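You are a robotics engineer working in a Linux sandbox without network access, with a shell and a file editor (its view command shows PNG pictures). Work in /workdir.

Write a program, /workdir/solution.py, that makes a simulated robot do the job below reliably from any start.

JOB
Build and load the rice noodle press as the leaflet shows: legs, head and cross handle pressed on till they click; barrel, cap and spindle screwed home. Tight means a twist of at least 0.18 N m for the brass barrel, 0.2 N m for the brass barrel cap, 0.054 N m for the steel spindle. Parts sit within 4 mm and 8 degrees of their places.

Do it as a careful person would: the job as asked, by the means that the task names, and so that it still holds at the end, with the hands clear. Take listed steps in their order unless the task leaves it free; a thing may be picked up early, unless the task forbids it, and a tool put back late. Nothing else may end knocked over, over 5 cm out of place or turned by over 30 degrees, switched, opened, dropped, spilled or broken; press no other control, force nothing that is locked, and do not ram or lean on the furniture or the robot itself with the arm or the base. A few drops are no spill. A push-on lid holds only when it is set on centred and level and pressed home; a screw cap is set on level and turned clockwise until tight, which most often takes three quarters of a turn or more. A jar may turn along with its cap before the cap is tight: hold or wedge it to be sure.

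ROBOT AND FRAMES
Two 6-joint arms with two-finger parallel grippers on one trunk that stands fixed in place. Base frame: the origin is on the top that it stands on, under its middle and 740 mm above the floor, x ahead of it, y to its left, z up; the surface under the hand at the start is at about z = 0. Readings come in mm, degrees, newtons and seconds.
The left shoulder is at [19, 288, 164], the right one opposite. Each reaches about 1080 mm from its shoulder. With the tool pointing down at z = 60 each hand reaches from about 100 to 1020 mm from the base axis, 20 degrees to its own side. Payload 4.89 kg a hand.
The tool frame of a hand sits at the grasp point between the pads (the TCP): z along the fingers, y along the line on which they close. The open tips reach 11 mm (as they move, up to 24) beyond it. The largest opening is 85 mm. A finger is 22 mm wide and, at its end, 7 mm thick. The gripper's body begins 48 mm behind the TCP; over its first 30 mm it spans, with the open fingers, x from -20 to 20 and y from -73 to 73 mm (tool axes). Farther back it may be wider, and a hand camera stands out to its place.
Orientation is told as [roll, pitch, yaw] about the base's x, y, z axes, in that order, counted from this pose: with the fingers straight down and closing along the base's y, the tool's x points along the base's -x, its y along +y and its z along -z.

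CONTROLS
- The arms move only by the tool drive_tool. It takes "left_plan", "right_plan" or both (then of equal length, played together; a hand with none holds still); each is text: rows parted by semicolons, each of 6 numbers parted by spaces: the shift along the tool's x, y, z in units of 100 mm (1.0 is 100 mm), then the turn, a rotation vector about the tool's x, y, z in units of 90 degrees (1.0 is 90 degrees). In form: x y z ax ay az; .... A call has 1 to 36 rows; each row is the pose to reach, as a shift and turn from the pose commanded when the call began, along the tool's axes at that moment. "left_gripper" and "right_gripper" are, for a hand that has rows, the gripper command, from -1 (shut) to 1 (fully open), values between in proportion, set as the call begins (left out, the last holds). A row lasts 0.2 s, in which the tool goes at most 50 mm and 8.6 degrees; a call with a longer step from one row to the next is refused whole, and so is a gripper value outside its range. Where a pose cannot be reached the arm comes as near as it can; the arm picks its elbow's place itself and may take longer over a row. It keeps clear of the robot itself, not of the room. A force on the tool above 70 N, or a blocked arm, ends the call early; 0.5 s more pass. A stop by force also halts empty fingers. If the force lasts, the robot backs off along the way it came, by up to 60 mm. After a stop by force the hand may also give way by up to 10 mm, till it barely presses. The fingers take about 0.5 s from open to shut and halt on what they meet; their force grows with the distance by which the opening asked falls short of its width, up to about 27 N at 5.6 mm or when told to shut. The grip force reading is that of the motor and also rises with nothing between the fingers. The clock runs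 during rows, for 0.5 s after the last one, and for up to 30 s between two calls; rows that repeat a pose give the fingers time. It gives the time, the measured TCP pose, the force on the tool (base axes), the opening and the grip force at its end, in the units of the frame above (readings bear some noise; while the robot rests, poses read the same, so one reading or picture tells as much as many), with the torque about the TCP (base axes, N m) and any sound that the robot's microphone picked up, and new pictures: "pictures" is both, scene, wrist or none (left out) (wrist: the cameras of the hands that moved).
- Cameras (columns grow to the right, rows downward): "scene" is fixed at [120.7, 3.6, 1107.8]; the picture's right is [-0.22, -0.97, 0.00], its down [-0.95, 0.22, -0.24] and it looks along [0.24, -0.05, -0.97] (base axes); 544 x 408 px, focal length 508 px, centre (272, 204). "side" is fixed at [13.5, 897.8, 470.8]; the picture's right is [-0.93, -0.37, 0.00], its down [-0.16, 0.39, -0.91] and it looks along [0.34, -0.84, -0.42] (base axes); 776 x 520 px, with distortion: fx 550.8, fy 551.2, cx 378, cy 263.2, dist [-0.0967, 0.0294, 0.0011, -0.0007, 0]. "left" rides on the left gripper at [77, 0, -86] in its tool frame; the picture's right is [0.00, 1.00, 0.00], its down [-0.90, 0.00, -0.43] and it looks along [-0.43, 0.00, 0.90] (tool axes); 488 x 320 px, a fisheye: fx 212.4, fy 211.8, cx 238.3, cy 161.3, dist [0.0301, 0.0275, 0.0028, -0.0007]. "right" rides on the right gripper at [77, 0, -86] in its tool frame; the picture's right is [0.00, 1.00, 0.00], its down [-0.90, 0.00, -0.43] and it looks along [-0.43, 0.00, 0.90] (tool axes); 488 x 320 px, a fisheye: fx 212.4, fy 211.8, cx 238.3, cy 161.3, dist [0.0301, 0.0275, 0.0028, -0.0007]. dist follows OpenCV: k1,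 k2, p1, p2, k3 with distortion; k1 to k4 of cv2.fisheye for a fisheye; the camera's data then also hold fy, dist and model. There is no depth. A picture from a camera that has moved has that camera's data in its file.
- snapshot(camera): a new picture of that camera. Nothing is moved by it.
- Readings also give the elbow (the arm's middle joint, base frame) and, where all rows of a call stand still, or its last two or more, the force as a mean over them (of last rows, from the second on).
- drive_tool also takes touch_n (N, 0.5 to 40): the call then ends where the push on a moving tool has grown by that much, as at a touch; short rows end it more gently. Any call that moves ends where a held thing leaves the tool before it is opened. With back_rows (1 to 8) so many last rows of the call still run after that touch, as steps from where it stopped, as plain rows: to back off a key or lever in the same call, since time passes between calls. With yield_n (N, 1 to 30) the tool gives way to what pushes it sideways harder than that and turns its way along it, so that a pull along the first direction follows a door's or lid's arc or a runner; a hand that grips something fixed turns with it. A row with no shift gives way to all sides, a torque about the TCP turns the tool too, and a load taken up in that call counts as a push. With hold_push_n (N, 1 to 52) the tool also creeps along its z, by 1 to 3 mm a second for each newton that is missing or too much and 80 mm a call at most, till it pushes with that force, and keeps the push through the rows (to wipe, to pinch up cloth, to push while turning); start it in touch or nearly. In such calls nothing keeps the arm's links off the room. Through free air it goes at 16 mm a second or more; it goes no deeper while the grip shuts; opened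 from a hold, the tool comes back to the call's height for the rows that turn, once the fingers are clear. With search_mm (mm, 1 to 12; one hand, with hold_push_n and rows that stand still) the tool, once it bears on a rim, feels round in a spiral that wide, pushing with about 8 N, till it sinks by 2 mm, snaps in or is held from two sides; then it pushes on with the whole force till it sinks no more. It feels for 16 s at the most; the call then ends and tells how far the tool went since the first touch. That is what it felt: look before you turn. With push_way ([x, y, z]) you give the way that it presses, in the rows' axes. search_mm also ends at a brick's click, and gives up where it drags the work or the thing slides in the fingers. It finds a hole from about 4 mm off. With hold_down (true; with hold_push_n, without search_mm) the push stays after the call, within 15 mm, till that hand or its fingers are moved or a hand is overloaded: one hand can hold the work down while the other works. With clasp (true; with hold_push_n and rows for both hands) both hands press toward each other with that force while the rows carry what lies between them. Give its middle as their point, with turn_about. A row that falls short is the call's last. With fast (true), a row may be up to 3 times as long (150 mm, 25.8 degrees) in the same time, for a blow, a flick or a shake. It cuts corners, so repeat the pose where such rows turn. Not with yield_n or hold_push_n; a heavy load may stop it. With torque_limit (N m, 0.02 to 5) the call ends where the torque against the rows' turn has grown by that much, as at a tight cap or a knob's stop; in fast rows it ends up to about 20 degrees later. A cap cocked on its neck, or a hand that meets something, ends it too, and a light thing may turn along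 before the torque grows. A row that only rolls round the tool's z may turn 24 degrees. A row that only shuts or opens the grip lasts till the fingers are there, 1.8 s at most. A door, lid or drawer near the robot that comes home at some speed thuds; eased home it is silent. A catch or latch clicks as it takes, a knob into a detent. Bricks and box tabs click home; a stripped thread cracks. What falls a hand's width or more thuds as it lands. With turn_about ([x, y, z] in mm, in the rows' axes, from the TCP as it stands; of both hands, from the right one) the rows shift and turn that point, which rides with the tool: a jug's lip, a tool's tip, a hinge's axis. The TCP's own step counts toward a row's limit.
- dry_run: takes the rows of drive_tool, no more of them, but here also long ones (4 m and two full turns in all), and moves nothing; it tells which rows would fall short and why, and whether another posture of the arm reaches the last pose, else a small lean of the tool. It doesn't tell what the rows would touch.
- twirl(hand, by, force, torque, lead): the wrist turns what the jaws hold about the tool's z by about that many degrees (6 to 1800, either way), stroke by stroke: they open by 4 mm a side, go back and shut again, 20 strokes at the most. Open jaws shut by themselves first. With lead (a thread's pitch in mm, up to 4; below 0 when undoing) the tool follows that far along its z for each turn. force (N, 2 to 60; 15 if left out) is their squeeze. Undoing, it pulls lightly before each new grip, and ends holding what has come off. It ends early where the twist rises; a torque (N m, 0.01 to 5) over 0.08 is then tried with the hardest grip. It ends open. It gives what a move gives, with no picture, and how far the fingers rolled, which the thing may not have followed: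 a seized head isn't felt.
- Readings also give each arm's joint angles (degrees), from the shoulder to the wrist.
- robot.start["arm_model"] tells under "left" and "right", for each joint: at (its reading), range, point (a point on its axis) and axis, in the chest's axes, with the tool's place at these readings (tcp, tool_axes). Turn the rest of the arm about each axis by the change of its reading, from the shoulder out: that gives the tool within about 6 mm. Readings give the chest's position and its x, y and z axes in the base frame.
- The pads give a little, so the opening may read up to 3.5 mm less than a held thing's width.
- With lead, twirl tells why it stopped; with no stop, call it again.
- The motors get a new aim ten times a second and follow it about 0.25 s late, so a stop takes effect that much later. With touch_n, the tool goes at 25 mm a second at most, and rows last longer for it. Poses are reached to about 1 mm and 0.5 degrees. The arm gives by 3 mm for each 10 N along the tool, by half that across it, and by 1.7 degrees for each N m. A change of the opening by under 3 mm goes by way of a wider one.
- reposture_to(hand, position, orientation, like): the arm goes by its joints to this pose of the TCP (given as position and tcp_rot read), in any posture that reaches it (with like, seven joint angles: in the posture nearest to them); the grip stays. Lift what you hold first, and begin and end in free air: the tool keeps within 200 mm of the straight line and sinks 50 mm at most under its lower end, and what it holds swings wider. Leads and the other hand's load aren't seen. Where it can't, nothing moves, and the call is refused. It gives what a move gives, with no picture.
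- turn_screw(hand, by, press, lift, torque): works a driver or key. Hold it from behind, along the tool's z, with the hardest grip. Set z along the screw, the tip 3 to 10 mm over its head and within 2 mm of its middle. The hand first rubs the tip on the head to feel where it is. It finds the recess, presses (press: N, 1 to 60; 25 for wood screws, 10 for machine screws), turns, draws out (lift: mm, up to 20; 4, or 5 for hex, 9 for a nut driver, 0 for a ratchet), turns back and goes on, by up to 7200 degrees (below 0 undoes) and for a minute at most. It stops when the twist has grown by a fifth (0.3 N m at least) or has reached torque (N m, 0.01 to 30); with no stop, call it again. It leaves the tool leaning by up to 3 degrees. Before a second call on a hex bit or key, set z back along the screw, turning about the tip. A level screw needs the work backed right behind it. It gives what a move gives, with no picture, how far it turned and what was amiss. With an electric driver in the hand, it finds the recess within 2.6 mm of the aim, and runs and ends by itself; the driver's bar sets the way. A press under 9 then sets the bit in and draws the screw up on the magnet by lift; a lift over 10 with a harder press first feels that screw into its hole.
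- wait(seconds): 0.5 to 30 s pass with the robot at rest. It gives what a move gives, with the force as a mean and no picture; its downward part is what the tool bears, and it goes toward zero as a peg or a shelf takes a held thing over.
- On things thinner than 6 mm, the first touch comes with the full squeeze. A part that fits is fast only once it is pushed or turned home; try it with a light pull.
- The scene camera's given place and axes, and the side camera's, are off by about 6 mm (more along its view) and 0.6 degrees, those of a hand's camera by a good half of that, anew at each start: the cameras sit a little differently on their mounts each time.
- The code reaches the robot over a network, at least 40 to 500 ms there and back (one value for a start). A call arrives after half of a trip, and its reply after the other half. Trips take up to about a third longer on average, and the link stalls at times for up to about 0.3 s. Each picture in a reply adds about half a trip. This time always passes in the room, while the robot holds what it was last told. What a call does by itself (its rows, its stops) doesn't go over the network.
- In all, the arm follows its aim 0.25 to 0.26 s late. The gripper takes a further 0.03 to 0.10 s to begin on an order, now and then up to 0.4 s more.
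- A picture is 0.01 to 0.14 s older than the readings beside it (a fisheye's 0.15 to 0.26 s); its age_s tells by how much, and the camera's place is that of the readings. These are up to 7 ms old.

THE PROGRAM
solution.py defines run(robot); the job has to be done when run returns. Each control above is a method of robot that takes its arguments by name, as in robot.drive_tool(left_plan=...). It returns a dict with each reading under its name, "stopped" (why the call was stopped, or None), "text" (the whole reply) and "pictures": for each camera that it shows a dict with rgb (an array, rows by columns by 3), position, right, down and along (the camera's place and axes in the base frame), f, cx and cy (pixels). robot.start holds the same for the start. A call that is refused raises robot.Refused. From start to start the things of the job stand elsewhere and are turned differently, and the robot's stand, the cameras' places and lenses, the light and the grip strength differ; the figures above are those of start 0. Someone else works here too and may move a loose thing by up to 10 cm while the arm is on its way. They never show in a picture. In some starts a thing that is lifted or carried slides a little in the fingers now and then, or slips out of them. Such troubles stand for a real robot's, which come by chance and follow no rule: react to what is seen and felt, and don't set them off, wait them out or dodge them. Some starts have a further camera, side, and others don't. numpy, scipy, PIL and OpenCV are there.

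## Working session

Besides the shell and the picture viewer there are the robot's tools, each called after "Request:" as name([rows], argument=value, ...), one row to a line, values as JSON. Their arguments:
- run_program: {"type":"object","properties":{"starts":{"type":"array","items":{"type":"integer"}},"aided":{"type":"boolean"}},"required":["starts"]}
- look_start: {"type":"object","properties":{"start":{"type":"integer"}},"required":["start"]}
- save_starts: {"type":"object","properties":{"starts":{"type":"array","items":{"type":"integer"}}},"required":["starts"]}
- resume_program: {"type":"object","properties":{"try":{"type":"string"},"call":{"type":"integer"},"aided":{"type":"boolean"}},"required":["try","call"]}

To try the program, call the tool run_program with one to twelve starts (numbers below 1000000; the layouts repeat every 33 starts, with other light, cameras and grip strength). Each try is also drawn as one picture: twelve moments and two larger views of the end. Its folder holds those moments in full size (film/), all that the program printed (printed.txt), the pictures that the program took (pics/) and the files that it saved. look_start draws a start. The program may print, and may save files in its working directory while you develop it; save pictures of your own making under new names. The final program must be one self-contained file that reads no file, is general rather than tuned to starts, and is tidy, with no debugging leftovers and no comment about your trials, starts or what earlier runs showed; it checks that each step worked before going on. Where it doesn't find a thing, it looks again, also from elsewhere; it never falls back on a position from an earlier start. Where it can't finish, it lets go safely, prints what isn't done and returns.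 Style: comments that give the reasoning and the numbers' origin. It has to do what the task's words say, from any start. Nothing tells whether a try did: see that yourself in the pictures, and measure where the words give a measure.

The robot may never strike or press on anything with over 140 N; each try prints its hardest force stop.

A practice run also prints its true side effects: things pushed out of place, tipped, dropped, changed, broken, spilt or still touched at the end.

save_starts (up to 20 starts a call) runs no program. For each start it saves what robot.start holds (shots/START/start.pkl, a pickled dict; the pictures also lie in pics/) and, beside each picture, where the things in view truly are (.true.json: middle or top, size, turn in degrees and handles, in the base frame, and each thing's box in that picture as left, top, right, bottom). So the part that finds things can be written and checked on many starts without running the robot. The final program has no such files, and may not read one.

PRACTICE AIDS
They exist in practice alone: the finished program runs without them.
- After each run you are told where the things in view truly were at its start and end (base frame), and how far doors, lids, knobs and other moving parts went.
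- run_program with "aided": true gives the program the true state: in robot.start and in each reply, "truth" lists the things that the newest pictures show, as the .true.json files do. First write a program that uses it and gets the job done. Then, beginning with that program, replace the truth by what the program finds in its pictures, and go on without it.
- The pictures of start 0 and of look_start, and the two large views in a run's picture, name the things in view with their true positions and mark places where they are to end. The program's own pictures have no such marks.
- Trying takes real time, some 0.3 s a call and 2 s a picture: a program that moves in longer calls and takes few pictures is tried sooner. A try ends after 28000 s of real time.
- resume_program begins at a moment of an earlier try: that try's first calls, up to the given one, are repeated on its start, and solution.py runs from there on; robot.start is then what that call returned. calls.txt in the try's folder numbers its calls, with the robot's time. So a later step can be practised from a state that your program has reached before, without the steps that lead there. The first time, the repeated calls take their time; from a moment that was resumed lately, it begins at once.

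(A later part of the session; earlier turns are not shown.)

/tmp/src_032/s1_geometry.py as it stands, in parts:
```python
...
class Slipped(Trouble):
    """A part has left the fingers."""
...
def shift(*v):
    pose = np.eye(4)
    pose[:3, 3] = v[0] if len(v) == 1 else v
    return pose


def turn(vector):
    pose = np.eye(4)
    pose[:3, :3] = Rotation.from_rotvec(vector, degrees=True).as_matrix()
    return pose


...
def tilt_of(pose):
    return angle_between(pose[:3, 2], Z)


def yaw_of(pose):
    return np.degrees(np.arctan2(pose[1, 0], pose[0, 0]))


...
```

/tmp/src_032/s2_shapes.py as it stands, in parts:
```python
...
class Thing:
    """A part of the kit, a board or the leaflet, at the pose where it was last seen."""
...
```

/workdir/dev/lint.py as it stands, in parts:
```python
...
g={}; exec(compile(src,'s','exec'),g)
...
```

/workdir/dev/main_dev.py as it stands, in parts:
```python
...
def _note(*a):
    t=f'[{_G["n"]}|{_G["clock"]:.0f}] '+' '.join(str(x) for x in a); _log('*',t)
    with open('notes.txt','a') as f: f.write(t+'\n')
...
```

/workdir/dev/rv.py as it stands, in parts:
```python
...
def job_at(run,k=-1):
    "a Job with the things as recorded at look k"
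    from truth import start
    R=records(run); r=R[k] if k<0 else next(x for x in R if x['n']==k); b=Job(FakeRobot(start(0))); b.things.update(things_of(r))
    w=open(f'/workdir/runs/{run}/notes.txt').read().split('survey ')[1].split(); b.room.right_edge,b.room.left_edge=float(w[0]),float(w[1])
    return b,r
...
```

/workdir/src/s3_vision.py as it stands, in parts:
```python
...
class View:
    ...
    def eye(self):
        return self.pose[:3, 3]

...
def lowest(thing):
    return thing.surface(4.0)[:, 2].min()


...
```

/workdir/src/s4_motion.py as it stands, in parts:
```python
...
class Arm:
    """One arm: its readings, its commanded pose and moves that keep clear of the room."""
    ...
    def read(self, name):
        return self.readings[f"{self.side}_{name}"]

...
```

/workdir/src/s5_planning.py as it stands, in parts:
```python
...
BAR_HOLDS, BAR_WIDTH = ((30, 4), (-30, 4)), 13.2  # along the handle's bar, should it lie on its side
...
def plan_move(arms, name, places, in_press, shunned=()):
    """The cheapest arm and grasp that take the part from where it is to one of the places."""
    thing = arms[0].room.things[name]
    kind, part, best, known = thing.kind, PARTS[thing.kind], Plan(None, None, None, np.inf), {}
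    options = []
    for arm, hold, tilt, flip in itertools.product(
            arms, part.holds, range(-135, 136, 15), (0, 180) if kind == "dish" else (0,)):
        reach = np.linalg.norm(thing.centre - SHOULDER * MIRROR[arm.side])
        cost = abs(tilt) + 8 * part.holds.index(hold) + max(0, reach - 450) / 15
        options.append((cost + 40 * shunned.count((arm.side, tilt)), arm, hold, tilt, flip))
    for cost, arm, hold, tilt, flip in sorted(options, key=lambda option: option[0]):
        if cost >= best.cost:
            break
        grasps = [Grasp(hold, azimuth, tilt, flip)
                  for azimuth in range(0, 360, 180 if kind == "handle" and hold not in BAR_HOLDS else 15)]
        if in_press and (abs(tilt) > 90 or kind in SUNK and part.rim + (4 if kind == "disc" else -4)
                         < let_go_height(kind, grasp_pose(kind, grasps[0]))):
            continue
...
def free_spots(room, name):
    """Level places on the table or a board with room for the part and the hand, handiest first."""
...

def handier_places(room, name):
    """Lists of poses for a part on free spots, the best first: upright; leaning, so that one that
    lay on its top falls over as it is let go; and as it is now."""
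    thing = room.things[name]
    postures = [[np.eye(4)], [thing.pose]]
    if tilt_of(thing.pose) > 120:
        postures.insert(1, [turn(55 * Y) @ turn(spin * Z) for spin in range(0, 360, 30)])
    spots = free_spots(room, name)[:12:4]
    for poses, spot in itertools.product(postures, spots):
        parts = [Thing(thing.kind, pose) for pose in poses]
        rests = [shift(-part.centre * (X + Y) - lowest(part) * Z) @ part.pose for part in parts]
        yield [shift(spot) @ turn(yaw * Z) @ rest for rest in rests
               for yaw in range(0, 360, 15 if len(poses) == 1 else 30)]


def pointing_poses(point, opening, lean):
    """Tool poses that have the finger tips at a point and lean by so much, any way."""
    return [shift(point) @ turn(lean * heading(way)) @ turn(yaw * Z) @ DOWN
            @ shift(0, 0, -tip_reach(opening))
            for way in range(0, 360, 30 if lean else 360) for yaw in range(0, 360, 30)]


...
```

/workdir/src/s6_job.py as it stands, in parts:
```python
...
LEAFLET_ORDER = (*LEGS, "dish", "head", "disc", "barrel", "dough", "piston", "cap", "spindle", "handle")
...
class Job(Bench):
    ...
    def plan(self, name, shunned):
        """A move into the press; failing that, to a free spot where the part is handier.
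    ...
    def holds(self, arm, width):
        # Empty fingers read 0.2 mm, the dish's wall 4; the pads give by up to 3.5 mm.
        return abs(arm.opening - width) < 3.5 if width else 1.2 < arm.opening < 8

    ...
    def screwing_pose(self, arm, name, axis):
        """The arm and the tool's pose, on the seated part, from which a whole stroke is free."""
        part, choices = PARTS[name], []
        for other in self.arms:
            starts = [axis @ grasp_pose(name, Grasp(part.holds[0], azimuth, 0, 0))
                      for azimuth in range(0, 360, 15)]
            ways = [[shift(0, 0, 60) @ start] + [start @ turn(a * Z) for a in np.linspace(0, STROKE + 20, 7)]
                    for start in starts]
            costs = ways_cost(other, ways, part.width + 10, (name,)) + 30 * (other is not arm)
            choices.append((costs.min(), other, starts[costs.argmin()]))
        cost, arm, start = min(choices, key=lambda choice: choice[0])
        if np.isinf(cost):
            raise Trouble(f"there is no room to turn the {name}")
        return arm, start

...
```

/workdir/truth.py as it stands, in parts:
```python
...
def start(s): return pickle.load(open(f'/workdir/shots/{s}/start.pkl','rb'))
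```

```bash
cd /workdir && cat > dev/sub.py <<'E'
def sub(p,pairs):
    s=open(p).read()
    for a,b in pairs:
        assert s.count(a)==1,(p,a,s.count(a))
        s=s.replace(a,b)
    open(p,'w').write(s)
E
python3 - <<'E'
exec(open('/workdir/dev/sub.py').read())
sub('src/s5_planning.py',[('''        cost = abs(tilt) + 8 * part.holds.index(hold) + max(0, reach - 450) / 15
''','''        cost = 60 + abs(abs(tilt) - 90) if hold in BAR_HOLDS else abs(tilt) + 8 * part.holds.index(hold)
        cost += max(0, reach - 450) / 15
'''),
('''        postures.insert(1, [turn(55 * Y) @ turn(spin * Z) for spin in range(0, 360, 30)])
''','''        postures[1:1] = [[turn(lean * Y) @ turn(spin * Z) for spin in range(0, 360, 90)] for lean in (55, 115)]
'''),
('range(0, 360, 15 if len(poses) == 1 else 30)]','range(0, 360, 15)]'),
])
E
cat > /tmp/t13.py <<'E'
exec(open('/workdir/dev/rv.py').read())
b,r=job_at('032_start18',504)
th=b.things['handle']; c=th.centre; y=yaw_of(th.pose)
for roll in (90,180,270):
    th.pose=shift(c[0],c[1],12+(10.9 if roll%180 else 7.8))@turn(y*Z)@turn(roll*X)@shift(0,0,-7.8); t0=time.time(); p,ip=b.plan('handle',[]); print(roll,p and (p.arm.side,p.grasp,p.cost,p.place[:3,3],p.place[:3,2]),ip,time.time()-t0,flush=True)
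del b.things['handle']; del b.things['spindle']
th=b.things['cap']; th.pose=shift(c[0],c[1],34)@turn(180*X); t0=time.time(); p,ip=b.plan('cap',[]); print('cap',p and (p.arm.side,p.grasp,p.cost,p.place[:3,3],p.place[:3,2]),ip,time.time()-t0,flush=True)
E
python3 /tmp/t13.py
```

```text
90 ('left', Grasp(hold=(-30, 4), azimuth=90, tilt=90, flip=0), 85.25715113072948, array([332.7,  41.4, 200.1]), array([ 0., -0.,  1.])) True 0.9958395957946777
180 ('right', Grasp(hold=(30, 4), azimuth=180, tilt=-90, flip=0), 76.61441617449856, array([ 345. , -195. ,   68.4]), array([-0.6, -0.6, -0.4])) False 38.688342332839966
270 ('left', Grasp(hold=(-30, 4), azimuth=270, tilt=90, flip=0), 83.77453698822764, array([332.7,  41.4, 200.1]), array([ 0., -0.,  1.])) True 1.29740309715271
cap ('right', Grasp(hold=(8, 5), azimuth=270, tilt=135, flip=0), 166.13713125270948, array([ 344.5, -212.2,   36.6]), array([-0.4, -0.7,  0.6])) False 28.350574016571045
```

```bash
cd /workdir && python3 - <<'E'
exec(open('/workdir/dev/sub.py').read())
s=open('src/s5_planning.py').read()
old=s[s.index('def handier_places(room, name):'):s.index('def pointing_poses')]
new='''def handier_places(room, name):
    """Lists of poses for a part on free spots, the best first: upright; for one that lay on its
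    top, leaning so that it falls on its foot or its side as it is let go; and as it is now."""
    thing = room.things[name]
    postures = [([np.eye(4)], 0), ([thing.pose], 0)]  # each with the room left for a finger under it
    if tilt_of(thing.pose) > 120:
        postures[1:1] = [([turn(55 * Y) @ turn(spin * Z) for spin in range(0, 360, 60)], 0),
                         ([turn(115 * X), turn(-115 * X)], 14)]
    for (poses, lift), spot in itertools.product(postures, free_spots(room, name)[:12:4]):
        parts = [Thing(thing.kind, pose) for pose in poses]
        rests = [shift(-part.centre * (X + Y) + (lift - lowest(part)) * Z) @ part.pose for part in parts]
        yield [shift(spot) @ turn(yaw * Z) @ rest for rest in rests
               for yaw in range(0, 360, 15 if len(poses) == 1 else 30)]


'''
sub('src/s5_planning.py',[(old,new)])
E
python3 /tmp/t13.py
cat > dev/main_drop.py <<'E'


# ---- drop torture: lets parts fall on purpose
_T={'rng':None,'todo':{},'calls':0}
_olddrive=Arm.drive
def _drive(s,poses,opening=None,**o):
    if _T['rng'] is None:
        _T['rng']=g=np.random.default_rng(int(abs(s.robot.start['left_position'][0]*1000+s.robot.start['right_position'][1]*10))+SEED)
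        _T['todo']={n:(2 if g.uniform()<.25 else 3,g.uniform(.15,1)) for n in LEAFLET_ORDER if g.uniform()<ODDS.get(n,.3)}
        _note('TORTURE',_T['todo'])
    _T['calls']=_T['calls']+1 if s.load else 0
    if s.load in _T['todo'] and _T['todo'][s.load][0]==_T['calls'] and len(poses)>3:
        share=_T['todo'].pop(s.load)[1]; k=max(1,min(len(poses)-2,int(share*(len(poses)-2))))
        _olddrive(s,poses[:k],opening,**o); _olddrive(s,poses[k:k+2],s.width+7); _olddrive(s,[s.aim],0)
        _note('DROPPED',s.load,s.room.things[s.load].centre,'base',s.room.things['base'].centre)
        raise Slipped(f"the {s.load} has slipped out of the fingers")
    return _olddrive(s,poses,opening,**o)
Arm.drive=_drive
SEED=0
ODDS={'leg 1':.2,'leg 2':.1,'leg 3':.2,'handle':.7,'spindle':.5,'cap':.5}
E
cat dev/main_dev.py dev/main_drop.py > /tmp/main.py; dev/build.sh /tmp/main.py; python3 dev/lint.py | tr '\n' ';'
```

```text
90 ('left', Grasp(hold=(-30, 4), azimuth=90, tilt=90, flip=0), 85.25715113072948, array([332.7,  41.4, 200.1]), array([ 0., -0.,  1.])) True 1.1963448524475098
180 ('right', Grasp(hold=(30, 4), azimuth=180, tilt=-90, flip=0), 83.1375977714997, array([ 340. , -200. ,   27.6]), array([ 0., -0., -1.])) False 51.118916511535645
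270 ('left', Grasp(hold=(-30, 4), azimuth=270, tilt=90, flip=0), 83.77453698822764, array([332.7,  41.4, 200.1]), array([ 0., -0.,  1.])) True 1.3424084186553955
cap ('right', Grasp(hold=(8, 5), azimuth=240, tilt=135, flip=0), 165.2553321195336, array([ 344.5, -212.2,   36.6]), array([-0.4, -0.7,  0.6])) False 28.968318223953247
2175 solution.py
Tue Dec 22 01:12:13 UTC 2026
undefined angle top;undefined spoke top;undefined y top;undefined socket top;undefined way top;undefined holder top;undefined name top;undefined post top;attr? solids;attr? back;attr? count;attr? normals;attr? share;attr? border;attr? bevel;attr? goes;unused SEED;unused ODDS;
```

```bash
cd /workdir && sed -i 's/turn(-115 \* X)\], 14)/turn(-115 * X)], 32)/' src/s5_planning.py && sed -i 's/for roll in (90,180,270)/for roll in (180,)/; /^th=b.things\[.cap/d' /tmp/t13.py && python3 /tmp/t13.py; dev/build.sh /tmp/main.py
```

```text
180 ('right', Grasp(hold=(30, 4), azimuth=180, tilt=-90, flip=0), 78.00457633880134, array([ 346.1, -203.5,   60.4]), array([-0.8,  0.5, -0.4])) False 38.98771619796753
2175 solution.py
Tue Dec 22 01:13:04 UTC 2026
```

Request:
run_program(starts=[17,19,21,23,25,26,29,31,32,6,11,12], aided=true)

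```text
start 17: the program ran to its end; ended at 1459 s after 616 calls; force stops 0; side effects: none; picture: runs/033_start17/film.png
truly, at the start (base frame, mm): noodle press base middle [312.0, 13.0, 11.0], turned -84.0 degrees; noodle dish middle [219.0, 255.0, 21.0], turned 153.0 degrees; pierced brass disc middle [214.0, -179.0, 23.0], turned -83.0 degrees; rice dough roll middle [164.0, -20.0, 17.0], turned 172.0 degrees; wooden piston middle [470.0, -333.0, 19.0], turned 124.0 degrees; steel leg middle [446.0, 368.0, 50.0], turned -93.0 degrees; steel leg middle [443.0, 298.0, 50.0], turned -93.0 degrees; steel leg middle [440.0, 228.0, 50.0], turned -93.0 degrees; three-armed press head middle [221.0, 449.0, 24.0], turned 73.0 degrees; brass barrel middle [220.0, -332.0, 46.0], turned 102.0 degrees; brass barrel cap middle [429.0, -181.0, 23.0], turned 2.0 degrees; steel spindle middle [317.0, -231.0, 44.0], turned -169.0 degrees; cross handle middle [316.0, -313.0, 27.0], turned -83.0 degrees; noodle press leaflet middle [632.0, -5.0, 133.0], turned -88.0 degrees; press barrel board middle [315.0, -258.0, 17.0], turned -83.0 degrees; press frame board middle [354.0, 322.0, 12.0], turned -93.0 degrees
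truly, at the end (base frame, mm): noodle press base middle [312.0, 13.0, 11.0], turned -85.0 degrees; noodle dish middle [311.0, 15.0, 19.0], turned -143.0 degrees; pierced brass disc middle [312.0, 14.0, 83.0], turned -90.0 degrees; rice dough roll middle [313.0, 13.0, 103.0], turned 178.0 degrees; wooden piston middle [312.0, 14.0, 133.0], turned 129.0 degrees; steel leg middle [281.0, -52.0, 47.0], turned -129.0 degrees; steel leg middle [271.0, 73.0, 47.0], turned -131.0 degrees; steel leg middle [384.0, 19.0, 47.0], turned -94.0 degrees; three-armed press head middle [302.0, 28.0, 85.0], turned 34.0 degrees; brass barrel middle [312.0, 13.0, 120.0], turned 86.0 degrees; brass barrel cap middle [312.0, 13.0, 156.0], turned 22.0 degrees; steel spindle middle [312.0, 13.0, 179.0], turned -149.0 degrees; cross handle middle [312.0, 13.0, 209.0], turned -145.0 degrees

start 19: the program ran to its end; ended at 739 s after 273 calls; force stops 0; side effects: none; picture: runs/033_start19/film.png
truly, at the start (base frame, mm): noodle press base middle [265.0, 75.0, 11.0], turned -78.0 degrees; noodle dish middle [227.0, 291.0, 21.0], turned -91.0 degrees; pierced brass disc middle [199.0, -92.0, 23.0], turned -91.0 degrees; rice dough roll middle [96.0, -68.0, 17.0], turned -15.0 degrees; wooden piston middle [446.0, -186.0, 13.0], turned 71.0 degrees; steel leg middle [376.0, 429.0, 50.0], turned -91.0 degrees; steel leg middle [374.0, 359.0, 50.0], turned -91.0 degrees; steel leg middle [372.0, 289.0, 50.0], turned -91.0 degrees; three-armed press head middle [286.0, 537.0, 24.0], turned -13.0 degrees; brass barrel middle [259.0, -351.0, 34.0], turned -134.0 degrees; brass barrel cap middle [270.0, -126.0, 23.0], turned 179.0 degrees; steel spindle middle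 [122.0, -289.0, 32.0], turned 9.0 degrees; cross handle middle [282.0, -238.0, 27.0], turned -91.0 degrees; noodle press leaflet middle [558.0, 147.0, 133.0], turned -88.0 degrees; press barrel board middle [288.0, -183.0, 17.0], turned -91.0 degrees; press frame board middle [285.0, 381.0, 12.0], turned -91.0 degrees
truly, at the end (base frame, mm): noodle press base middle [264.0, 75.0, 11.0], turned -78.0 degrees; noodle dish middle [265.0, 76.0, 19.0], turned -78.0 degrees; pierced brass disc middle [199.0, -92.0, 23.0], turned -91.0 degrees; rice dough roll middle [96.0, -68.0, 17.0], turned -15.0 degrees; wooden piston middle [446.0, -186.0, 13.0], turned 71.0 degrees; steel leg middle [242.0, 7.0, 47.0], turned -154.0 degrees; steel leg middle [216.0, 129.0, 47.0], turned -138.0 degrees; steel leg middle [335.0, 90.0, 47.0], turned -113.0 degrees; three-armed press head middle [302.0, 100.0, 39.0], turned -71.0 degrees; brass barrel middle [259.0, -351.0, 34.0], turned -134.0 degrees; brass barrel cap middle [270.0, -126.0, 23.0], turned 179.0 degrees; steel spindle middle [122.0, -289.0, 32.0], turned 9.0 degrees; cross handle middle [282.0, -238.0, 27.0], turned -91.0 degrees
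Not done: the head is nowhere to be seen. Not yet in the press: head, disc, barrel, dough, piston, cap, spindle, handle.

start 21: the program ran to its end; ended at 2085 s after 873 calls; force stops 0; side effects: none; picture: runs/033_start21/film.png
truly, at the start (base frame, mm): noodle press base middle [347.0, 27.0, 11.0], turned -99.0 degrees; noodle dish middle [273.0, 211.0, 21.0], turned -86.0 degrees; pierced brass disc middle [234.0, -177.0, 23.0], turned -90.0 degrees; rice dough roll middle [167.0, -337.0, 17.0], turned 31.0 degrees; wooden piston middle [172.0, -256.0, 13.0], turned 145.0 degrees; steel leg middle [431.0, 374.0, 50.0], turned -86.0 degrees; steel leg middle [435.0, 304.0, 50.0], turned -86.0 degrees; steel leg middle [439.0, 235.0, 50.0], turned -86.0 degrees; three-armed press head middle [236.0, 425.0, 24.0], turned 54.0 degrees; brass barrel middle [408.0, -249.0, 46.0], turned 13.0 degrees; brass barrel cap middle [324.0, -182.0, 23.0], turned -90.0 degrees; steel spindle middle [483.0, -138.0, 32.0], turned 176.0 degrees; cross handle middle [319.0, -322.0, 27.0], turned -90.0 degrees; noodle press leaflet middle [646.0, 31.0, 133.0], turned -88.0 degrees; press barrel board middle [324.0, -267.0, 17.0], turned -90.0 degrees; press frame board middle [344.0, 319.0, 12.0], turned -86.0 degrees
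truly, at the end (base frame, mm): noodle press base middle [347.0, 26.0, 11.0], turned -100.0 degrees; noodle dish middle [346.0, 25.0, 19.0], turned -96.0 degrees; pierced brass disc middle [347.0, 26.0, 83.0], turned -88.0 degrees; rice dough roll middle [344.0, 26.0, 103.0], turned -131.0 degrees; wooden piston middle [347.0, 26.0, 133.0], turned 57.0 degrees; steel leg middle [418.0, 13.0, 47.0], turned -109.0 degrees; steel leg middle [301.0, -29.0, 47.0], turned -114.0 degrees; steel leg middle [323.0, 94.0, 47.0], turned -97.0 degrees; three-armed press head middle [341.0, 43.0, 85.0], turned 19.0 degrees; brass barrel middle [347.0, 26.0, 120.0], turned -111.0 degrees; brass barrel cap middle [347.0, 26.0, 156.0], turned -129.0 degrees; steel spindle middle [347.0, 26.0, 179.0], turned -150.0 degrees; cross handle middle [358.0, -196.0, 20.0], turned -120.0 degrees
Not done: the handle would not go into its place. Not yet in the press: handle.

start 23: the program ran to its end; ended at 1611 s after 672 calls; force stops 0; side effects: none; picture: runs/033_start23/film.png
truly, at the start (base frame, mm): noodle press base middle [342.0, 34.0, 11.0], turned -93.0 degrees; noodle dish middle [194.0, 281.0, 19.0], turned 154.0 degrees; pierced brass disc middle [247.0, -161.0, 23.0], turned -85.0 degrees; rice dough roll middle [186.0, -185.0, 17.0], turned 79.0 degrees; wooden piston middle [206.0, -266.0, 21.0], turned -34.0 degrees; steel leg middle [425.0, 374.0, 50.0], turned -91.0 degrees; steel leg middle [424.0, 304.0, 50.0], turned -91.0 degrees; steel leg middle [423.0, 234.0, 50.0], turned -91.0 degrees; three-armed press head middle [295.0, 448.0, 24.0], turned -76.0 degrees; brass barrel middle [392.0, -152.0, 46.0], turned -56.0 degrees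; brass barrel cap middle [415.0, -358.0, 23.0], turned -75.0 degrees; steel spindle middle [460.0, -223.0, 44.0], turned 173.0 degrees; cross handle middle [344.0, -299.0, 27.0], turned -85.0 degrees; noodle press leaflet middle [584.0, 143.0, 133.0], turned -90.0 degrees; press barrel board middle [345.0, -244.0, 17.0], turned -85.0 degrees; press frame board middle [334.0, 325.0, 12.0], turned -91.0 degrees
truly, at the end (base frame, mm): noodle press base middle [342.0, 34.0, 11.0], turned -93.0 degrees; noodle dish middle [342.0, 35.0, 19.0], turned -163.0 degrees; pierced brass disc middle [342.0, 35.0, 83.0], turned -81.0 degrees; rice dough roll middle [342.0, 35.0, 159.0], turned 103.0 degrees; wooden piston middle [206.0, -266.0, 21.0], turned -34.0 degrees; steel leg middle [303.0, -26.0, 47.0], turned -134.0 degrees; steel leg middle [309.0, 98.0, 47.0], turned -107.0 degrees; steel leg middle [414.0, 31.0, 47.0], turned -111.0 degrees; three-armed press head middle [360.0, 33.0, 85.0], turned -93.0 degrees; brass barrel middle [342.0, 34.0, 120.0], turned -61.0 degrees; brass barrel cap middle [415.0, -358.0, 23.0], turned -75.0 degrees; steel spindle middle [460.0, -223.0, 44.0], turned 173.0 degrees; cross handle middle [344.0, -299.0, 27.0], turned -85.0 degrees
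Not done: the left arm is stopped on its way. Not yet in the press: dough, piston, cap, spindle, handle.

start 25: the program ran to its end; ended at 1169 s after 608 calls; force stops 0; side effects: none; picture: runs/033_start25/film.png
truly, at the start (base frame, mm): noodle press base middle [270.0, 12.0, 11.0], turned -92.0 degrees; noodle dish middle [96.0, 235.0, 9.0], turned -15.0 degrees; pierced brass disc middle [188.0, -150.0, 23.0], turned -90.0 degrees; rice dough roll middle [156.0, -226.0, 29.0], turned 24.0 degrees; wooden piston middle [362.0, -244.0, 25.0], turned -161.0 degrees; steel leg middle [370.0, 360.0, 50.0], turned -89.0 degrees; steel leg middle [371.0, 290.0, 50.0], turned -89.0 degrees; steel leg middle [373.0, 220.0, 50.0], turned -89.0 degrees; three-armed press head middle [212.0, 434.0, 24.0], turned 93.0 degrees; brass barrel middle [190.0, -409.0, 34.0], turned 13.0 degrees; brass barrel cap middle [106.0, 87.0, 11.0], turned -97.0 degrees; steel spindle middle [423.0, -74.0, 32.0], turned 60.0 degrees; cross handle middle [273.0, -295.0, 27.0], turned -90.0 degrees; noodle press leaflet middle [590.0, -61.0, 133.0], turned -90.0 degrees; press barrel board middle [278.0, -240.0, 17.0], turned -90.0 degrees; press frame board middle [281.0, 308.0, 12.0], turned -89.0 degrees
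truly, at the end (base frame, mm): noodle press base middle [270.0, 12.0, 11.0], turned -92.0 degrees; noodle dish middle [270.0, 12.0, 19.0], turned -21.0 degrees; pierced brass disc middle [271.0, 11.0, 83.0], turned -93.0 degrees; rice dough roll middle [269.0, 13.0, 103.0], turned 102.0 degrees; wooden piston middle [269.0, 12.0, 133.0], turned -162.0 degrees; steel leg middle [232.0, -49.0, 47.0], turned -134.0 degrees; steel leg middle [236.0, 75.0, 47.0], turned -108.0 degrees; steel leg middle [342.0, 10.0, 47.0], turned -94.0 degrees; three-armed press head middle [261.0, 28.0, 85.0], turned 28.0 degrees; brass barrel middle [270.0, 12.0, 120.0], turned -8.0 degrees; brass barrel cap middle [270.0, 12.0, 156.0], turned -55.0 degrees; steel spindle middle [270.0, 12.0, 179.0], turned 75.0 degrees; cross handle middle [270.0, 12.0, 209.0], turned -89.0 degrees

start 26: the program ran to its end; ended at 2900 s after 1294 calls; force stops 1, the hardest at 70 N; side effects: none; picture: runs/033_start26/film.png
truly, at the start (base frame, mm): noodle press base middle [329.0, 28.0, 11.0], turned -91.0 degrees; noodle dish middle [243.0, 195.0, 21.0], turned 174.0 degrees; pierced brass disc middle [242.0, -128.0, 23.0], turned -90.0 degrees; rice dough roll middle [502.0, -216.0, 18.0], turned -86.0 degrees; wooden piston middle [263.0, -408.0, 13.0], turned -156.0 degrees; steel leg middle [414.0, 349.0, 50.0], turned -88.0 degrees; steel leg middle [416.0, 279.0, 50.0], turned -88.0 degrees; steel leg middle [419.0, 209.0, 50.0], turned -88.0 degrees; three-armed press head middle [236.0, 413.0, 24.0], turned 63.0 degrees; brass barrel middle [138.0, -98.0, 34.0], turned 126.0 degrees; brass barrel cap middle [332.0, -133.0, 23.0], turned -90.0 degrees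; steel spindle middle [246.0, -187.0, 44.0], turned -74.0 degrees; cross handle middle [327.0, -273.0, 27.0], turned -90.0 degrees; noodle press leaflet middle [615.0, 81.0, 133.0], turned -87.0 degrees; press barrel board middle [332.0, -218.0, 17.0], turned -90.0 degrees; press frame board middle [325.0, 296.0, 12.0], turned -88.0 degrees
truly, at the end (base frame, mm): noodle press base middle [327.0, 29.0, 11.0], turned -91.0 degrees; noodle dish middle [325.0, 28.0, 19.0], turned 151.0 degrees; pierced brass disc middle [327.0, 30.0, 86.0], turned 124.0 degrees; rice dough roll middle [328.0, 32.0, 106.0], turned 99.0 degrees; wooden piston middle [439.0, -40.0, 13.0], turned -169.0 degrees; steel leg middle [290.0, -33.0, 47.0], turned 164.0 degrees; steel leg middle [292.0, 92.0, 47.0], turned -85.0 degrees; steel leg middle [399.0, 28.0, 47.0], turned -112.0 degrees; three-armed press head middle [318.0, 45.0, 87.0], turned 29.0 degrees; brass barrel middle [328.0, 31.0, 123.0], turned 137.0 degrees; brass barrel cap middle [332.0, -133.0, 23.0], turned -90.0 degrees; steel spindle middle [246.0, -187.0, 44.0], turned -74.0 degrees; cross handle middle [327.0, -273.0, 27.0], turned -90.0 degrees
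Not done: the piston would not go into its place. Not yet in the press: piston, cap, spindle, handle.

start 29: the program ran to its end; ended at 1411 s after 575 calls; force stops 0; side effects: none; picture: runs/033_start29/film.png
truly, at the start (base frame, mm): noodle press base middle [258.0, -76.0, 11.0], turned -7.0 degrees; noodle dish middle [235.0, 108.0, 21.0], turned -95.0 degrees; pierced brass disc middle [238.0, -250.0, 23.0], turned -90.0 degrees; rice dough roll middle [169.0, -354.0, 17.0], turned 93.0 degrees; wooden piston middle [164.0, -480.0, 13.0], turned 165.0 degrees; steel leg middle [442.0, 262.0, 50.0], turned -90.0 degrees; steel leg middle [442.0, 192.0, 50.0], turned -90.0 degrees; steel leg middle [443.0, 122.0, 50.0], turned -90.0 degrees; three-armed press head middle [403.0, 384.0, 20.0], turned 37.0 degrees; brass barrel middle [491.0, -350.0, 34.0], turned 96.0 degrees; brass barrel cap middle [431.0, -451.0, 23.0], turned 54.0 degrees; steel spindle middle [215.0, -311.0, 44.0], turned 109.0 degrees; cross handle middle [323.0, -395.0, 27.0], turned -90.0 degrees; noodle press leaflet middle [635.0, -41.0, 133.0], turned -96.0 degrees; press barrel board middle [328.0, -340.0, 17.0], turned -90.0 degrees
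truly, at the end (base frame, mm): noodle press base middle [258.0, -76.0, 11.0], turned -7.0 degrees; noodle dish middle [257.0, -75.0, 19.0], turned -175.0 degrees; pierced brass disc middle [258.0, -76.0, 83.0], turned -87.0 degrees; rice dough roll middle [257.0, -74.0, 103.0], turned -88.0 degrees; wooden piston middle [258.0, -76.0, 133.0], turned -178.0 degrees; steel leg middle [316.0, -119.0, 47.0], turned -133.0 degrees; steel leg middle [192.0, -104.0, 47.0], turned -122.0 degrees; steel leg middle [267.0, -4.0, 47.0], turned -98.0 degrees; three-armed press head middle [260.0, -58.0, 85.0], turned -7.0 degrees; brass barrel middle [258.0, -76.0, 120.0], turned 112.0 degrees; brass barrel cap middle [258.0, -76.0, 156.0], turned 88.0 degrees; steel spindle middle [258.0, -76.0, 179.0], turned 121.0 degrees; cross handle middle [258.0, -76.0, 209.0], turned -127.0 degrees

start 31: the program ran to its end; ended at 288 s after 109 calls; force stops 0; side effects: none; picture: runs/033_start31/film.png
truly, at the start (base frame, mm): noodle press base middle [296.0, 67.0, 11.0], turned -94.0 degrees; noodle dish middle [491.0, 367.0, 9.0], turned -150.0 degrees; pierced brass disc middle [186.0, -125.0, 23.0], turned -84.0 degrees; rice dough roll middle [399.0, -314.0, 29.0], turned 162.0 degrees; wooden piston middle [186.0, -378.0, 13.0], turned -50.0 degrees; steel leg middle [395.0, 397.0, 50.0], turned -94.0 degrees; steel leg middle [391.0, 327.0, 50.0], turned -94.0 degrees; steel leg middle [386.0, 257.0, 50.0], turned -94.0 degrees; three-armed press head middle [279.0, 487.0, 24.0], turned 156.0 degrees; brass barrel middle [92.0, -70.0, 34.0], turned 158.0 degrees; brass barrel cap middle [319.0, -138.0, 23.0], turned -33.0 degrees; steel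 spindle middle [409.0, -73.0, 32.0], turned 103.0 degrees; cross handle middle [285.0, -261.0, 27.0], turned -84.0 degrees; noodle press leaflet middle [597.0, 2.0, 133.0], turned -95.0 degrees; press barrel board middle [284.0, -206.0, 17.0], turned -84.0 degrees; press frame board middle [302.0, 353.0, 12.0], turned -94.0 degrees
truly, at the end (base frame, mm): noodle press base middle [296.0, 67.0, 11.0], turned -94.0 degrees; noodle dish middle [491.0, 367.0, 9.0], turned -150.0 degrees; pierced brass disc middle [186.0, -125.0, 23.0], turned -84.0 degrees; rice dough roll middle [399.0, -314.0, 29.0], turned 162.0 degrees; wooden piston middle [186.0, -378.0, 13.0], turned -50.0 degrees; steel leg middle [395.0, 397.0, 50.0], turned -94.0 degrees; steel leg middle [391.0, 327.0, 50.0], turned -94.0 degrees; steel leg middle [386.0, 257.0, 50.0], turned -94.0 degrees; three-armed press head middle [279.0, 487.0, 24.0], turned 156.0 degrees; brass barrel middle [92.0, -70.0, 34.0], turned 158.0 degrees; brass barrel cap middle [319.0, -138.0, 23.0], turned -33.0 degrees; steel spindle middle [409.0, -73.0, 32.0], turned 103.0 degrees; cross handle middle [285.0, -261.0, 27.0], turned -84.0 degrees
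Not done: the head is nowhere to be seen. Not yet in the press: leg 1, leg 2, leg 3, dish, head, disc, barrel, dough, piston, cap, spindle, handle.

start 32: the program ran to its end; ended at 1535 s after 639 calls; force stops 0; side effects: none; picture: runs/033_start32/film.png
truly, at the start (base frame, mm): noodle press base middle [313.0, 22.0, 11.0], turned -84.0 degrees; noodle dish middle [181.0, 219.0, 16.0], turned -179.0 degrees; pierced brass disc middle [238.0, -150.0, 23.0], turned -90.0 degrees; rice dough roll middle [195.0, -408.0, 17.0], turned 86.0 degrees; wooden piston middle [299.0, -171.0, 25.0], turned 176.0 degrees; steel leg middle [428.0, 355.0, 50.0], turned -92.0 degrees; steel leg middle [425.0, 285.0, 50.0], turned -92.0 degrees; steel leg middle [423.0, 215.0, 50.0], turned -92.0 degrees; three-armed press head middle [234.0, 430.0, 24.0], turned 177.0 degrees; brass barrel middle [149.0, -85.0, 34.0], turned 113.0 degrees; brass barrel cap middle [417.0, -361.0, 23.0], turned 56.0 degrees; steel spindle middle [472.0, -289.0, 32.0], turned -134.0 degrees; cross handle middle [323.0, -295.0, 27.0], turned -90.0 degrees; noodle press leaflet middle [623.0, 71.0, 133.0], turned -89.0 degrees; press barrel board middle [328.0, -240.0, 17.0], turned -90.0 degrees; press frame board middle [336.0, 308.0, 12.0], turned -92.0 degrees
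truly, at the end (base frame, mm): noodle press base middle [313.0, 22.0, 11.0], turned -85.0 degrees; noodle dish middle [313.0, 23.0, 19.0], turned -150.0 degrees; pierced brass disc middle [313.0, 24.0, 83.0], turned -90.0 degrees; rice dough roll middle [314.0, 21.0, 103.0], turned 110.0 degrees; wooden piston middle [311.0, 22.0, 158.0], turned -167.0 degrees; steel leg middle [283.0, -43.0, 47.0], turned -129.0 degrees; steel leg middle [271.0, 81.0, 47.0], turned -112.0 degrees; steel leg middle [384.0, 29.0, 47.0], turned -100.0 degrees; three-armed press head middle [305.0, 6.0, 85.0], turned 156.0 degrees; brass barrel middle [313.0, 22.0, 120.0], turned 97.0 degrees; brass barrel cap middle [417.0, -361.0, 23.0], turned 56.0 degrees; steel spindle middle [472.0, -289.0, 32.0], turned -134.0 degrees; cross handle middle [323.0, -295.0, 27.0], turned -90.0 degrees
Not done: the piston is nowhere to be seen. Not yet in the press: piston, cap, spindle, handle.

start 6: the program ran to its end; ended at 2274 s after 926 calls; force stops 0; side effects: none; picture: runs/033_start6/film.png
truly, at the start (base frame, mm): noodle press base middle [347.0, 19.0, 11.0], turned -88.0 degrees; noodle dish middle [220.0, 227.0, 21.0], turned 21.0 degrees; pierced brass disc middle [252.0, -174.0, 23.0], turned -86.0 degrees; rice dough roll middle [502.0, -287.0, 17.0], turned 137.0 degrees; wooden piston middle [270.0, -271.0, 25.0], turned 88.0 degrees; steel leg middle [428.0, 357.0, 50.0], turned -88.0 degrees; steel leg middle [430.0, 287.0, 50.0], turned -88.0 degrees; steel leg middle [432.0, 217.0, 50.0], turned -88.0 degrees; three-armed press head middle [228.0, 406.0, 24.0], turned 89.0 degrees; brass barrel middle [337.0, -209.0, 46.0], turned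 45.0 degrees; brass barrel cap middle [305.0, -429.0, 11.0], turned -57.0 degrees; steel spindle middle [210.0, -246.0, 32.0], turned 59.0 degrees; cross handle middle [346.0, -313.0, 27.0], turned -86.0 degrees; noodle press leaflet middle [636.0, 89.0, 133.0], turned -91.0 degrees; press barrel board middle [348.0, -258.0, 17.0], turned -86.0 degrees; press frame board middle [339.0, 304.0, 12.0], turned -88.0 degrees
truly, at the end (base frame, mm): noodle press base middle [348.0, 19.0, 11.0], turned -88.0 degrees; noodle dish middle [346.0, 19.0, 19.0], turned -3.0 degrees; pierced brass disc middle [347.0, 19.0, 83.0], turned -92.0 degrees; rice dough roll middle [346.0, 20.0, 103.0], turned 136.0 degrees; wooden piston middle [347.0, 20.0, 133.0], turned 92.0 degrees; steel leg middle [314.0, -45.0, 47.0], turned -131.0 degrees; steel leg middle [309.0, 80.0, 47.0], turned -104.0 degrees; steel leg middle [419.0, 22.0, 47.0], turned 110.0 degrees; three-armed press head middle [338.0, 35.0, 85.0], turned 32.0 degrees; brass barrel middle [348.0, 19.0, 120.0], turned 140.0 degrees; brass barrel cap middle [348.0, 19.0, 156.0], turned -37.0 degrees; steel spindle middle [348.0, 19.0, 179.0], turned -2.0 degrees; cross handle middle [348.0, 19.0, 209.0], turned 33.0 degrees

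start 11: the program ran to its end; ended at 1632 s after 738 calls; force stops 0; side effects: none; picture: runs/033_start11/film.png
truly, at the start (base frame, mm): noodle press base middle [324.0, -144.0, 11.0], turned -87.0 degrees; noodle dish middle [180.0, 48.0, 15.0], turned 21.0 degrees; pierced brass disc middle [238.0, -300.0, 23.0], turned -90.0 degrees; rice dough roll middle [174.0, -406.0, 18.0], turned -85.0 degrees; wooden piston middle [257.0, -513.0, 25.0], turned -126.0 degrees; steel leg middle [416.0, 224.0, 50.0], turned -84.0 degrees; steel leg middle [423.0, 154.0, 50.0], turned -84.0 degrees; steel leg middle [430.0, 85.0, 50.0], turned -84.0 degrees; three-armed press head middle [199.0, 246.0, 25.0], turned -28.0 degrees; brass barrel middle [446.0, -371.0, 46.0], turned -146.0 degrees; brass barrel cap middle [155.0, -314.0, 11.0], turned -99.0 degrees; steel spindle middle [449.0, -285.0, 44.0], turned -156.0 degrees; cross handle middle [323.0, -445.0, 27.0], turned -90.0 degrees; noodle press leaflet middle [611.0, -121.0, 133.0], turned -90.0 degrees; press barrel board middle [328.0, -390.0, 17.0], turned -90.0 degrees; press frame board middle [331.0, 165.0, 12.0], turned -84.0 degrees
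truly, at the end (base frame, mm): noodle press base middle [324.0, -145.0, 11.0], turned -87.0 degrees; noodle dish middle [325.0, -143.0, 19.0], turned 54.0 degrees; pierced brass disc middle [324.0, -146.0, 83.0], turned -91.0 degrees; rice dough roll middle [326.0, -147.0, 103.0], turned -137.0 degrees; wooden piston middle [324.0, -145.0, 133.0], turned -127.0 degrees; steel leg middle [291.0, -209.0, 47.0], turned -96.0 degrees; steel leg middle [285.0, -84.0, 47.0], turned 163.0 degrees; steel leg middle [396.0, -141.0, 47.0], turned -85.0 degrees; three-armed press head middle [342.0, -144.0, 85.0], turned -87.0 degrees; brass barrel middle [324.0, -145.0, 120.0], turned -147.0 degrees; brass barrel cap middle [324.0, -145.0, 156.0], turned -73.0 degrees; steel spindle middle [324.0, -145.0, 179.0], turned 44.0 degrees; cross handle middle [324.0, -145.0, 209.0], turned 32.0 degrees; press barrel board middle [327.0, -391.0, 17.0], turned -90.0 degrees; noodle press leaflet middle [611.0, -121.0, 133.0], turned -90.0 degrees; press frame board middle [331.0, 165.0, 12.0], turned -84.0 degrees
CRASH

start 12: the program ran to its end; ended at 1076 s after 554 calls; force stops 0; side effects: none; picture: runs/033_start12/film.png
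truly, at the start (base frame, mm): noodle press base middle [300.0, -78.0, 11.0], turned -94.0 degrees; noodle dish middle [280.0, 278.0, 21.0], turned 90.0 degrees; pierced brass disc middle [252.0, -237.0, 23.0], turned -89.0 degrees; rice dough roll middle [337.0, -285.0, 29.0], turned -115.0 degrees; wooden piston middle [219.0, -447.0, 25.0], turned -43.0 degrees; steel leg middle [429.0, 270.0, 50.0], turned -95.0 degrees; steel leg middle [423.0, 200.0, 50.0], turned -95.0 degrees; steel leg middle [417.0, 130.0, 50.0], turned -95.0 degrees; three-armed press head middle [133.0, 205.0, 15.0], turned 91.0 degrees; brass barrel middle [503.0, -340.0, 34.0], turned 66.0 degrees; brass barrel cap middle [156.0, -244.0, 11.0], turned 175.0 degrees; steel spindle middle [341.0, -227.0, 44.0], turned -140.0 degrees; cross handle middle [339.0, -381.0, 27.0], turned -89.0 degrees; noodle press leaflet middle [621.0, -29.0, 133.0], turned -99.0 degrees; press barrel board middle [343.0, -326.0, 17.0], turned -89.0 degrees; press frame board middle [335.0, 228.0, 12.0], turned -95.0 degrees
truly, at the end (base frame, mm): noodle press base middle [300.0, -78.0, 11.0], turned -95.0 degrees; noodle dish middle [300.0, -76.0, 19.0], turned 86.0 degrees; pierced brass disc middle [299.0, -78.0, 83.0], turned -76.0 degrees; rice dough roll middle [298.0, -76.0, 103.0], turned -108.0 degrees; wooden piston middle [299.0, -77.0, 133.0], turned -38.0 degrees; steel leg middle [372.0, -84.0, 47.0], turned -119.0 degrees; steel leg middle [259.0, -138.0, 47.0], turned -130.0 degrees; steel leg middle [269.0, -13.0, 47.0], turned -91.0 degrees; three-armed press head middle [290.0, -93.0, 85.0], turned 145.0 degrees; brass barrel middle [300.0, -78.0, 120.0], turned 74.0 degrees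; brass barrel cap middle [300.0, -78.0, 156.0], turned 159.0 degrees; steel spindle middle [300.0, -78.0, 179.0], turned -130.0 degrees; cross handle middle [300.0, -78.0, 209.0], turned -94.0 degrees
```

```bash
cd /workdir; cat > dev/odd.sh <<'E'
#!/bin/bash
# odd.sh run_dir [max lines]: the unusual notes of a run
grep -v "press \[\|confirm\|\] load [01].[0-9]*  d\|\] lower True\|\] seated\|survey\|SEARCH\|screwed\|PLAN.*) [0-9]* $\|RAISE.*slipped\|\] SLIP\|\] inspect" runs/$1/notes.txt | cut -c1-${3:-140} | head -${2:-16}
E
chmod +x dev/odd.sh; for s in 17 25 29 6 12 19 32; do echo "== $s"; dev/odd.sh 033_start$s 16; done; tail -22 runs/033_start11/notes.txt | cut -c1-200
```

```text
== 17
[0|0] TORTURE {'piston': (3, 0.7813444413266217), 'handle': (2, 0.2765003588095407)}
[326|758] !! ['heard: thud']
[327|759] DROPPED piston [320.6   3.9 207.7] base [312.1  13.7   8.8]
[338|790] NOT SEATED piston err[-52.4 177.9 -19.7] tilt 1/90 calls 9 clicked 4
[342|799] found piston [ 372.8 -172.5   32.5] 1.04 tilt 88 err[-0.2  1.5 -0.5] tilt 88/90
[526|1159] DROPPED handle [ 316.9 -311.8   88. ] base [312.3  13.7   8.7]
[531|1168] found handle [ 315.5 -311.5   26.7] 1.03 tilt 0 err[-0.5  0.5 -0.3] tilt 0/0
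[543|1217] PLAN handle right ((30, 4), 15, 60, 0) 119 STAGE
[553|1267] ASIDE handle
[563|1292] found handle [ 361.3 -245.9   22.9] 0.91 tilt 92 err[-0.7 -0.9 -0.1] tilt 92/90
[616|1459] END real 3177 cpu 225 rss 328 vm
== 25
[0|0] TORTURE {'leg 1': (3, 0.3321280965266514), 'dough': (3, 0.5848710975013777), 'handle': (2, 0.7449292106057109)}
[45|113] !! ['heard: thud']
[46|114] DROPPED leg 1 [372.5 102.6 122.7] base [269.6  11.7  10. ]
[51|121] found leg 1 [379.7 175.8  47.9] 0.76 tilt 0 err[ 0.7 -0.2 -0.1] tilt 0/0
[130|257] NOT SEATED dish err[ 0.  -0.7  0.1] tilt 2/1 calls 3 clicked 3
[165|327] load -0.13 UNCONFIRMED d [ 0.  0. -0.] [ 0.4  1.2 -0.6] err[0.  0.2 4.6] tilt 1/16
[165|327] RAISE the head is not in the fingers as it was taken
[165|327] TROUBLE [('head', array([272.3,   5.9, 150. ]))]
[166|331] ASIDE head
[176|350] found head [258.9 260.7  23.1] 0.71 tilt 0 err[-0.1 -0.3 -0.9] tilt 0/0
[321|608] !! ['heard: thud']
[322|609] DROPPED dough [262.1 -20.4 212.2] base [269.8  11.9   9.6]
[333|636] NOT SEATED dough err[109.1  68.6  -1.9] tilt 0/90 calls 9 clicked 4
[337|646] found dough [152.5 -89.4  16.9] 0.93 tilt 90 err[-0.5 -0.4 -2.1] tilt 90/90
[547|1024] DROPPED handle [ 273.1 -295.   111.1] base [269.8  11.8   9.6]
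[552|1031] found handle [ 271.4 -295.1   26.8] 0.96 tilt 0 err[-0.6 -0.1 -0.2] tilt 0/0
== 29
[0|0] TORTURE {'leg 1': (2, 0.375847363743924), 'head': (2, 0.20636123913555687), 'piston': (3, 0.5841907566787696), 'spindle': (3, 0.505876
[45|135] DROPPED leg 1 [443.8 120.4 110.9] base [258.2 -76.7  10.1]
[50|144] found leg 1 [441.8 122.9  48. ] 0.74 tilt 0 err[-0.2  0.9 -2. ] tilt 0/0
[147|370] DROPPED head [413.3 369.3  81.2] base [257.4 -75.3   9.9]
[152|380] found head [412.3 370.4  20.2] 0.76 tilt 9 err[-0.8  0.6  0.2] tilt 9/9
[306|757] !! ['heard: thud']
[307|759] DROPPED piston [ 297.1 -168.9  185.6] base [257.5 -75.4   9.6]
[312|770] found piston [ 308.3 -249.4   25. ] 1.18 tilt 0 err[ 0.3 -0.4 -0. ] tilt 0/0
[412|998] !! ['heard: thud']
[413|999] DROPPED spindle [ 269.2 -136.5  232.6] base [257.4 -75.5   9.5]
[424|1031] NOT SEATED spindle err[  7.2  79.5 -12. ] tilt 0/0 calls 9 clicked 4
[428|1042] found spindle [ 261.3 -216.    44. ] 0.79 tilt 0 err[-0.7 -0.  -0. ] tilt 0/0
[575|1411] END real 3186 cpu 201 rss 358 vm
== 6
[0|0] TORTURE {'leg 1': (3, 0.26985572122077656), 'barrel': (3, 0.5929661793620489), 'dough': (2, 0.4447803670875107), 'piston': (3, 0.34701
[48|113] !! ['heard: thud']
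[49|114] DROPPED leg 1 [436.3 129.8 125.8] base [347.   19.4  10. ]
[54|121] found leg 1 [400.1 115.8   7.9] 0.89 tilt 90 err[-0.9  0.8 -0.1] tilt 90/90
[58|128] SHOVE leg 1
[66|178] found leg 1 [428.8 122.3   7.3] 0.89 tilt 92 err[-0.2  1.3 -0.7] tilt 92/90
[160|349] GRIP FAILED 0.2 [ 0.2 -0.  -3.6]
[166|360] found head [298.3 400.8  23.2] 0.79 tilt 0 err[ 0.3 -0.1 -0.8] tilt 0/0
[216|455] !! ['heard: thud']
[217|456] DROPPED barrel [354.1 -10.9 172.9] base [347.2  19.1   9.6]
[228|488] NOT SEATED barrel err[-16.9 104.1  -0.9] tilt 0/71 calls 9 clicked 4
[232|497] found barrel [ 370.  -114.4   34.5] 0.98 tilt 76 err[-1.   0.6 -0.5] tilt 76/71
[332|680] DROPPED dough [ 504.4 -287.9   93.1] base [347.2  19.    9.5]
[337|687] found dough [ 499.7 -286.5   16.9] 1.28 tilt 0 err[-1.3 -0.5 -0.1] tilt 0/0
[370|751] !! ['heard: thud']
[371|752] DROPPED piston [ 344.4 -138.4  195.6] base [347.3  19.    9.5]
== 12
[0|0] TORTURE {'disc': (2, 0.6489056726579213)}
[176|371] DROPPED disc [ 251.8 -237.3  107.6] base [299.9 -78.    9.6]
[181|378] found disc [ 251.5 -238.2   23. ] 1.13 tilt 0 err[-0.5 -1.2 -0. ] tilt 0/0
[554|1076] END real 2641 cpu 150 rss 340 vm
== 19
[0|0] TORTURE {'leg 1': (2, 0.6840493908371834), 'head': (3, 0.9103393079528262), 'disc': (2, 0.8397630763749451), 'spindle': (3, 0.35719597
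[45|126] DROPPED leg 1 [371.  289.6 134.8] base [264.4  74.7  10.2]
[50|134] found leg 1 [372.  289.4  48. ] 0.77 tilt 0 err[ 0.   0.4 -2. ] tilt 0/0
[145|324] DROPPED head [265.7  74.4 135.2] base [264.4  75.2   9.2]
[156|362] NOT SEATED head err[-19.2 -19.8 -27.4] tilt 0/0 calls 9 clicked 3
[272|705] RAISE the head is nowhere to be seen
[273|739] END real 1853 cpu 244 rss 454 vm
== 32
[0|0] TORTURE {'dough': (3, 0.30695834489908513), 'piston': (3, 0.9905535536703924), 'cap': (2, 0.35474394646591), 'handle': (3, 0.518838007
[271|587] DROPPED dough [ 279.1 -370.5  112.8] base [313.5  22.4   9.6]
[276|596] found dough [ 253.6 -486.4   18.2] 1.27 tilt 97 err[-0.4 -1.4 -0.8] tilt 97/90
[316|698] DROPPED piston [314.6  23.7 212.1] base [313.5  22.4   9.6]
[327|728] NOT SEATED piston err[   2.6    0.7 -146.9] tilt 0/41 calls 9 clicked 4
[418|959] found piston [424.9 276.   20.5] 0.41 tilt 87 err[ 112.9  253.  -138.5] tilt 87/32
[515|1217] found piston [447.8 279.4  25. ] 0.45 tilt 77 err[ 136.8  257.4 -133. ] tilt 77/25
[638|1524] RAISE the piston is nowhere to be seen
[639|1535] END real 3232 cpu 333 rss 574 vm
[738|1632] press [ 290. -209.   82.] 4.5  -> 4
[738|1632] CRASH Traceback (most recent call last):
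  File "solution.py", line 2153, in run
    try: _run(_Logged(robot))
         ~~~~^^^^^^^^^^^^^^^^
  File "solution.py", line 2074, in run
    job.build()
    ~~~~~~~~~^^
  File "solution.py", line 2067, in build
    if not self.press_joints(12, check_all=True):
           ~~~~~~~~~~~~~~~~~^^^^^^^^^^^^^^^^^^^^
  File "solution.py", line 2022, in press_joints
    self.press(spot, 0, 7 if k // len(spots) % 2 else 4.5)
    ~~~~~~~~~~^^^^^^^^^^^^^^^^^^^^^^^^^^^^^^^^^^^^^^^^^^^^
  File "solution.py", line 2125, in new
    r=old(s,*a,**k)
  File "solution.py", line 1994, in press
    far = np.abs(solve_arm(arm.side, tools[k]) - arm.joints).max()
                 ~~~~~~~~~~~~~~~~~~~~~~~~~~~~~~^~~~~~~~~~~~
TypeError: unsupported operand type(s) for -: 'NoneType' and 'float'

[738|1632] END real 3711 cpu 370 rss 342 vm
```

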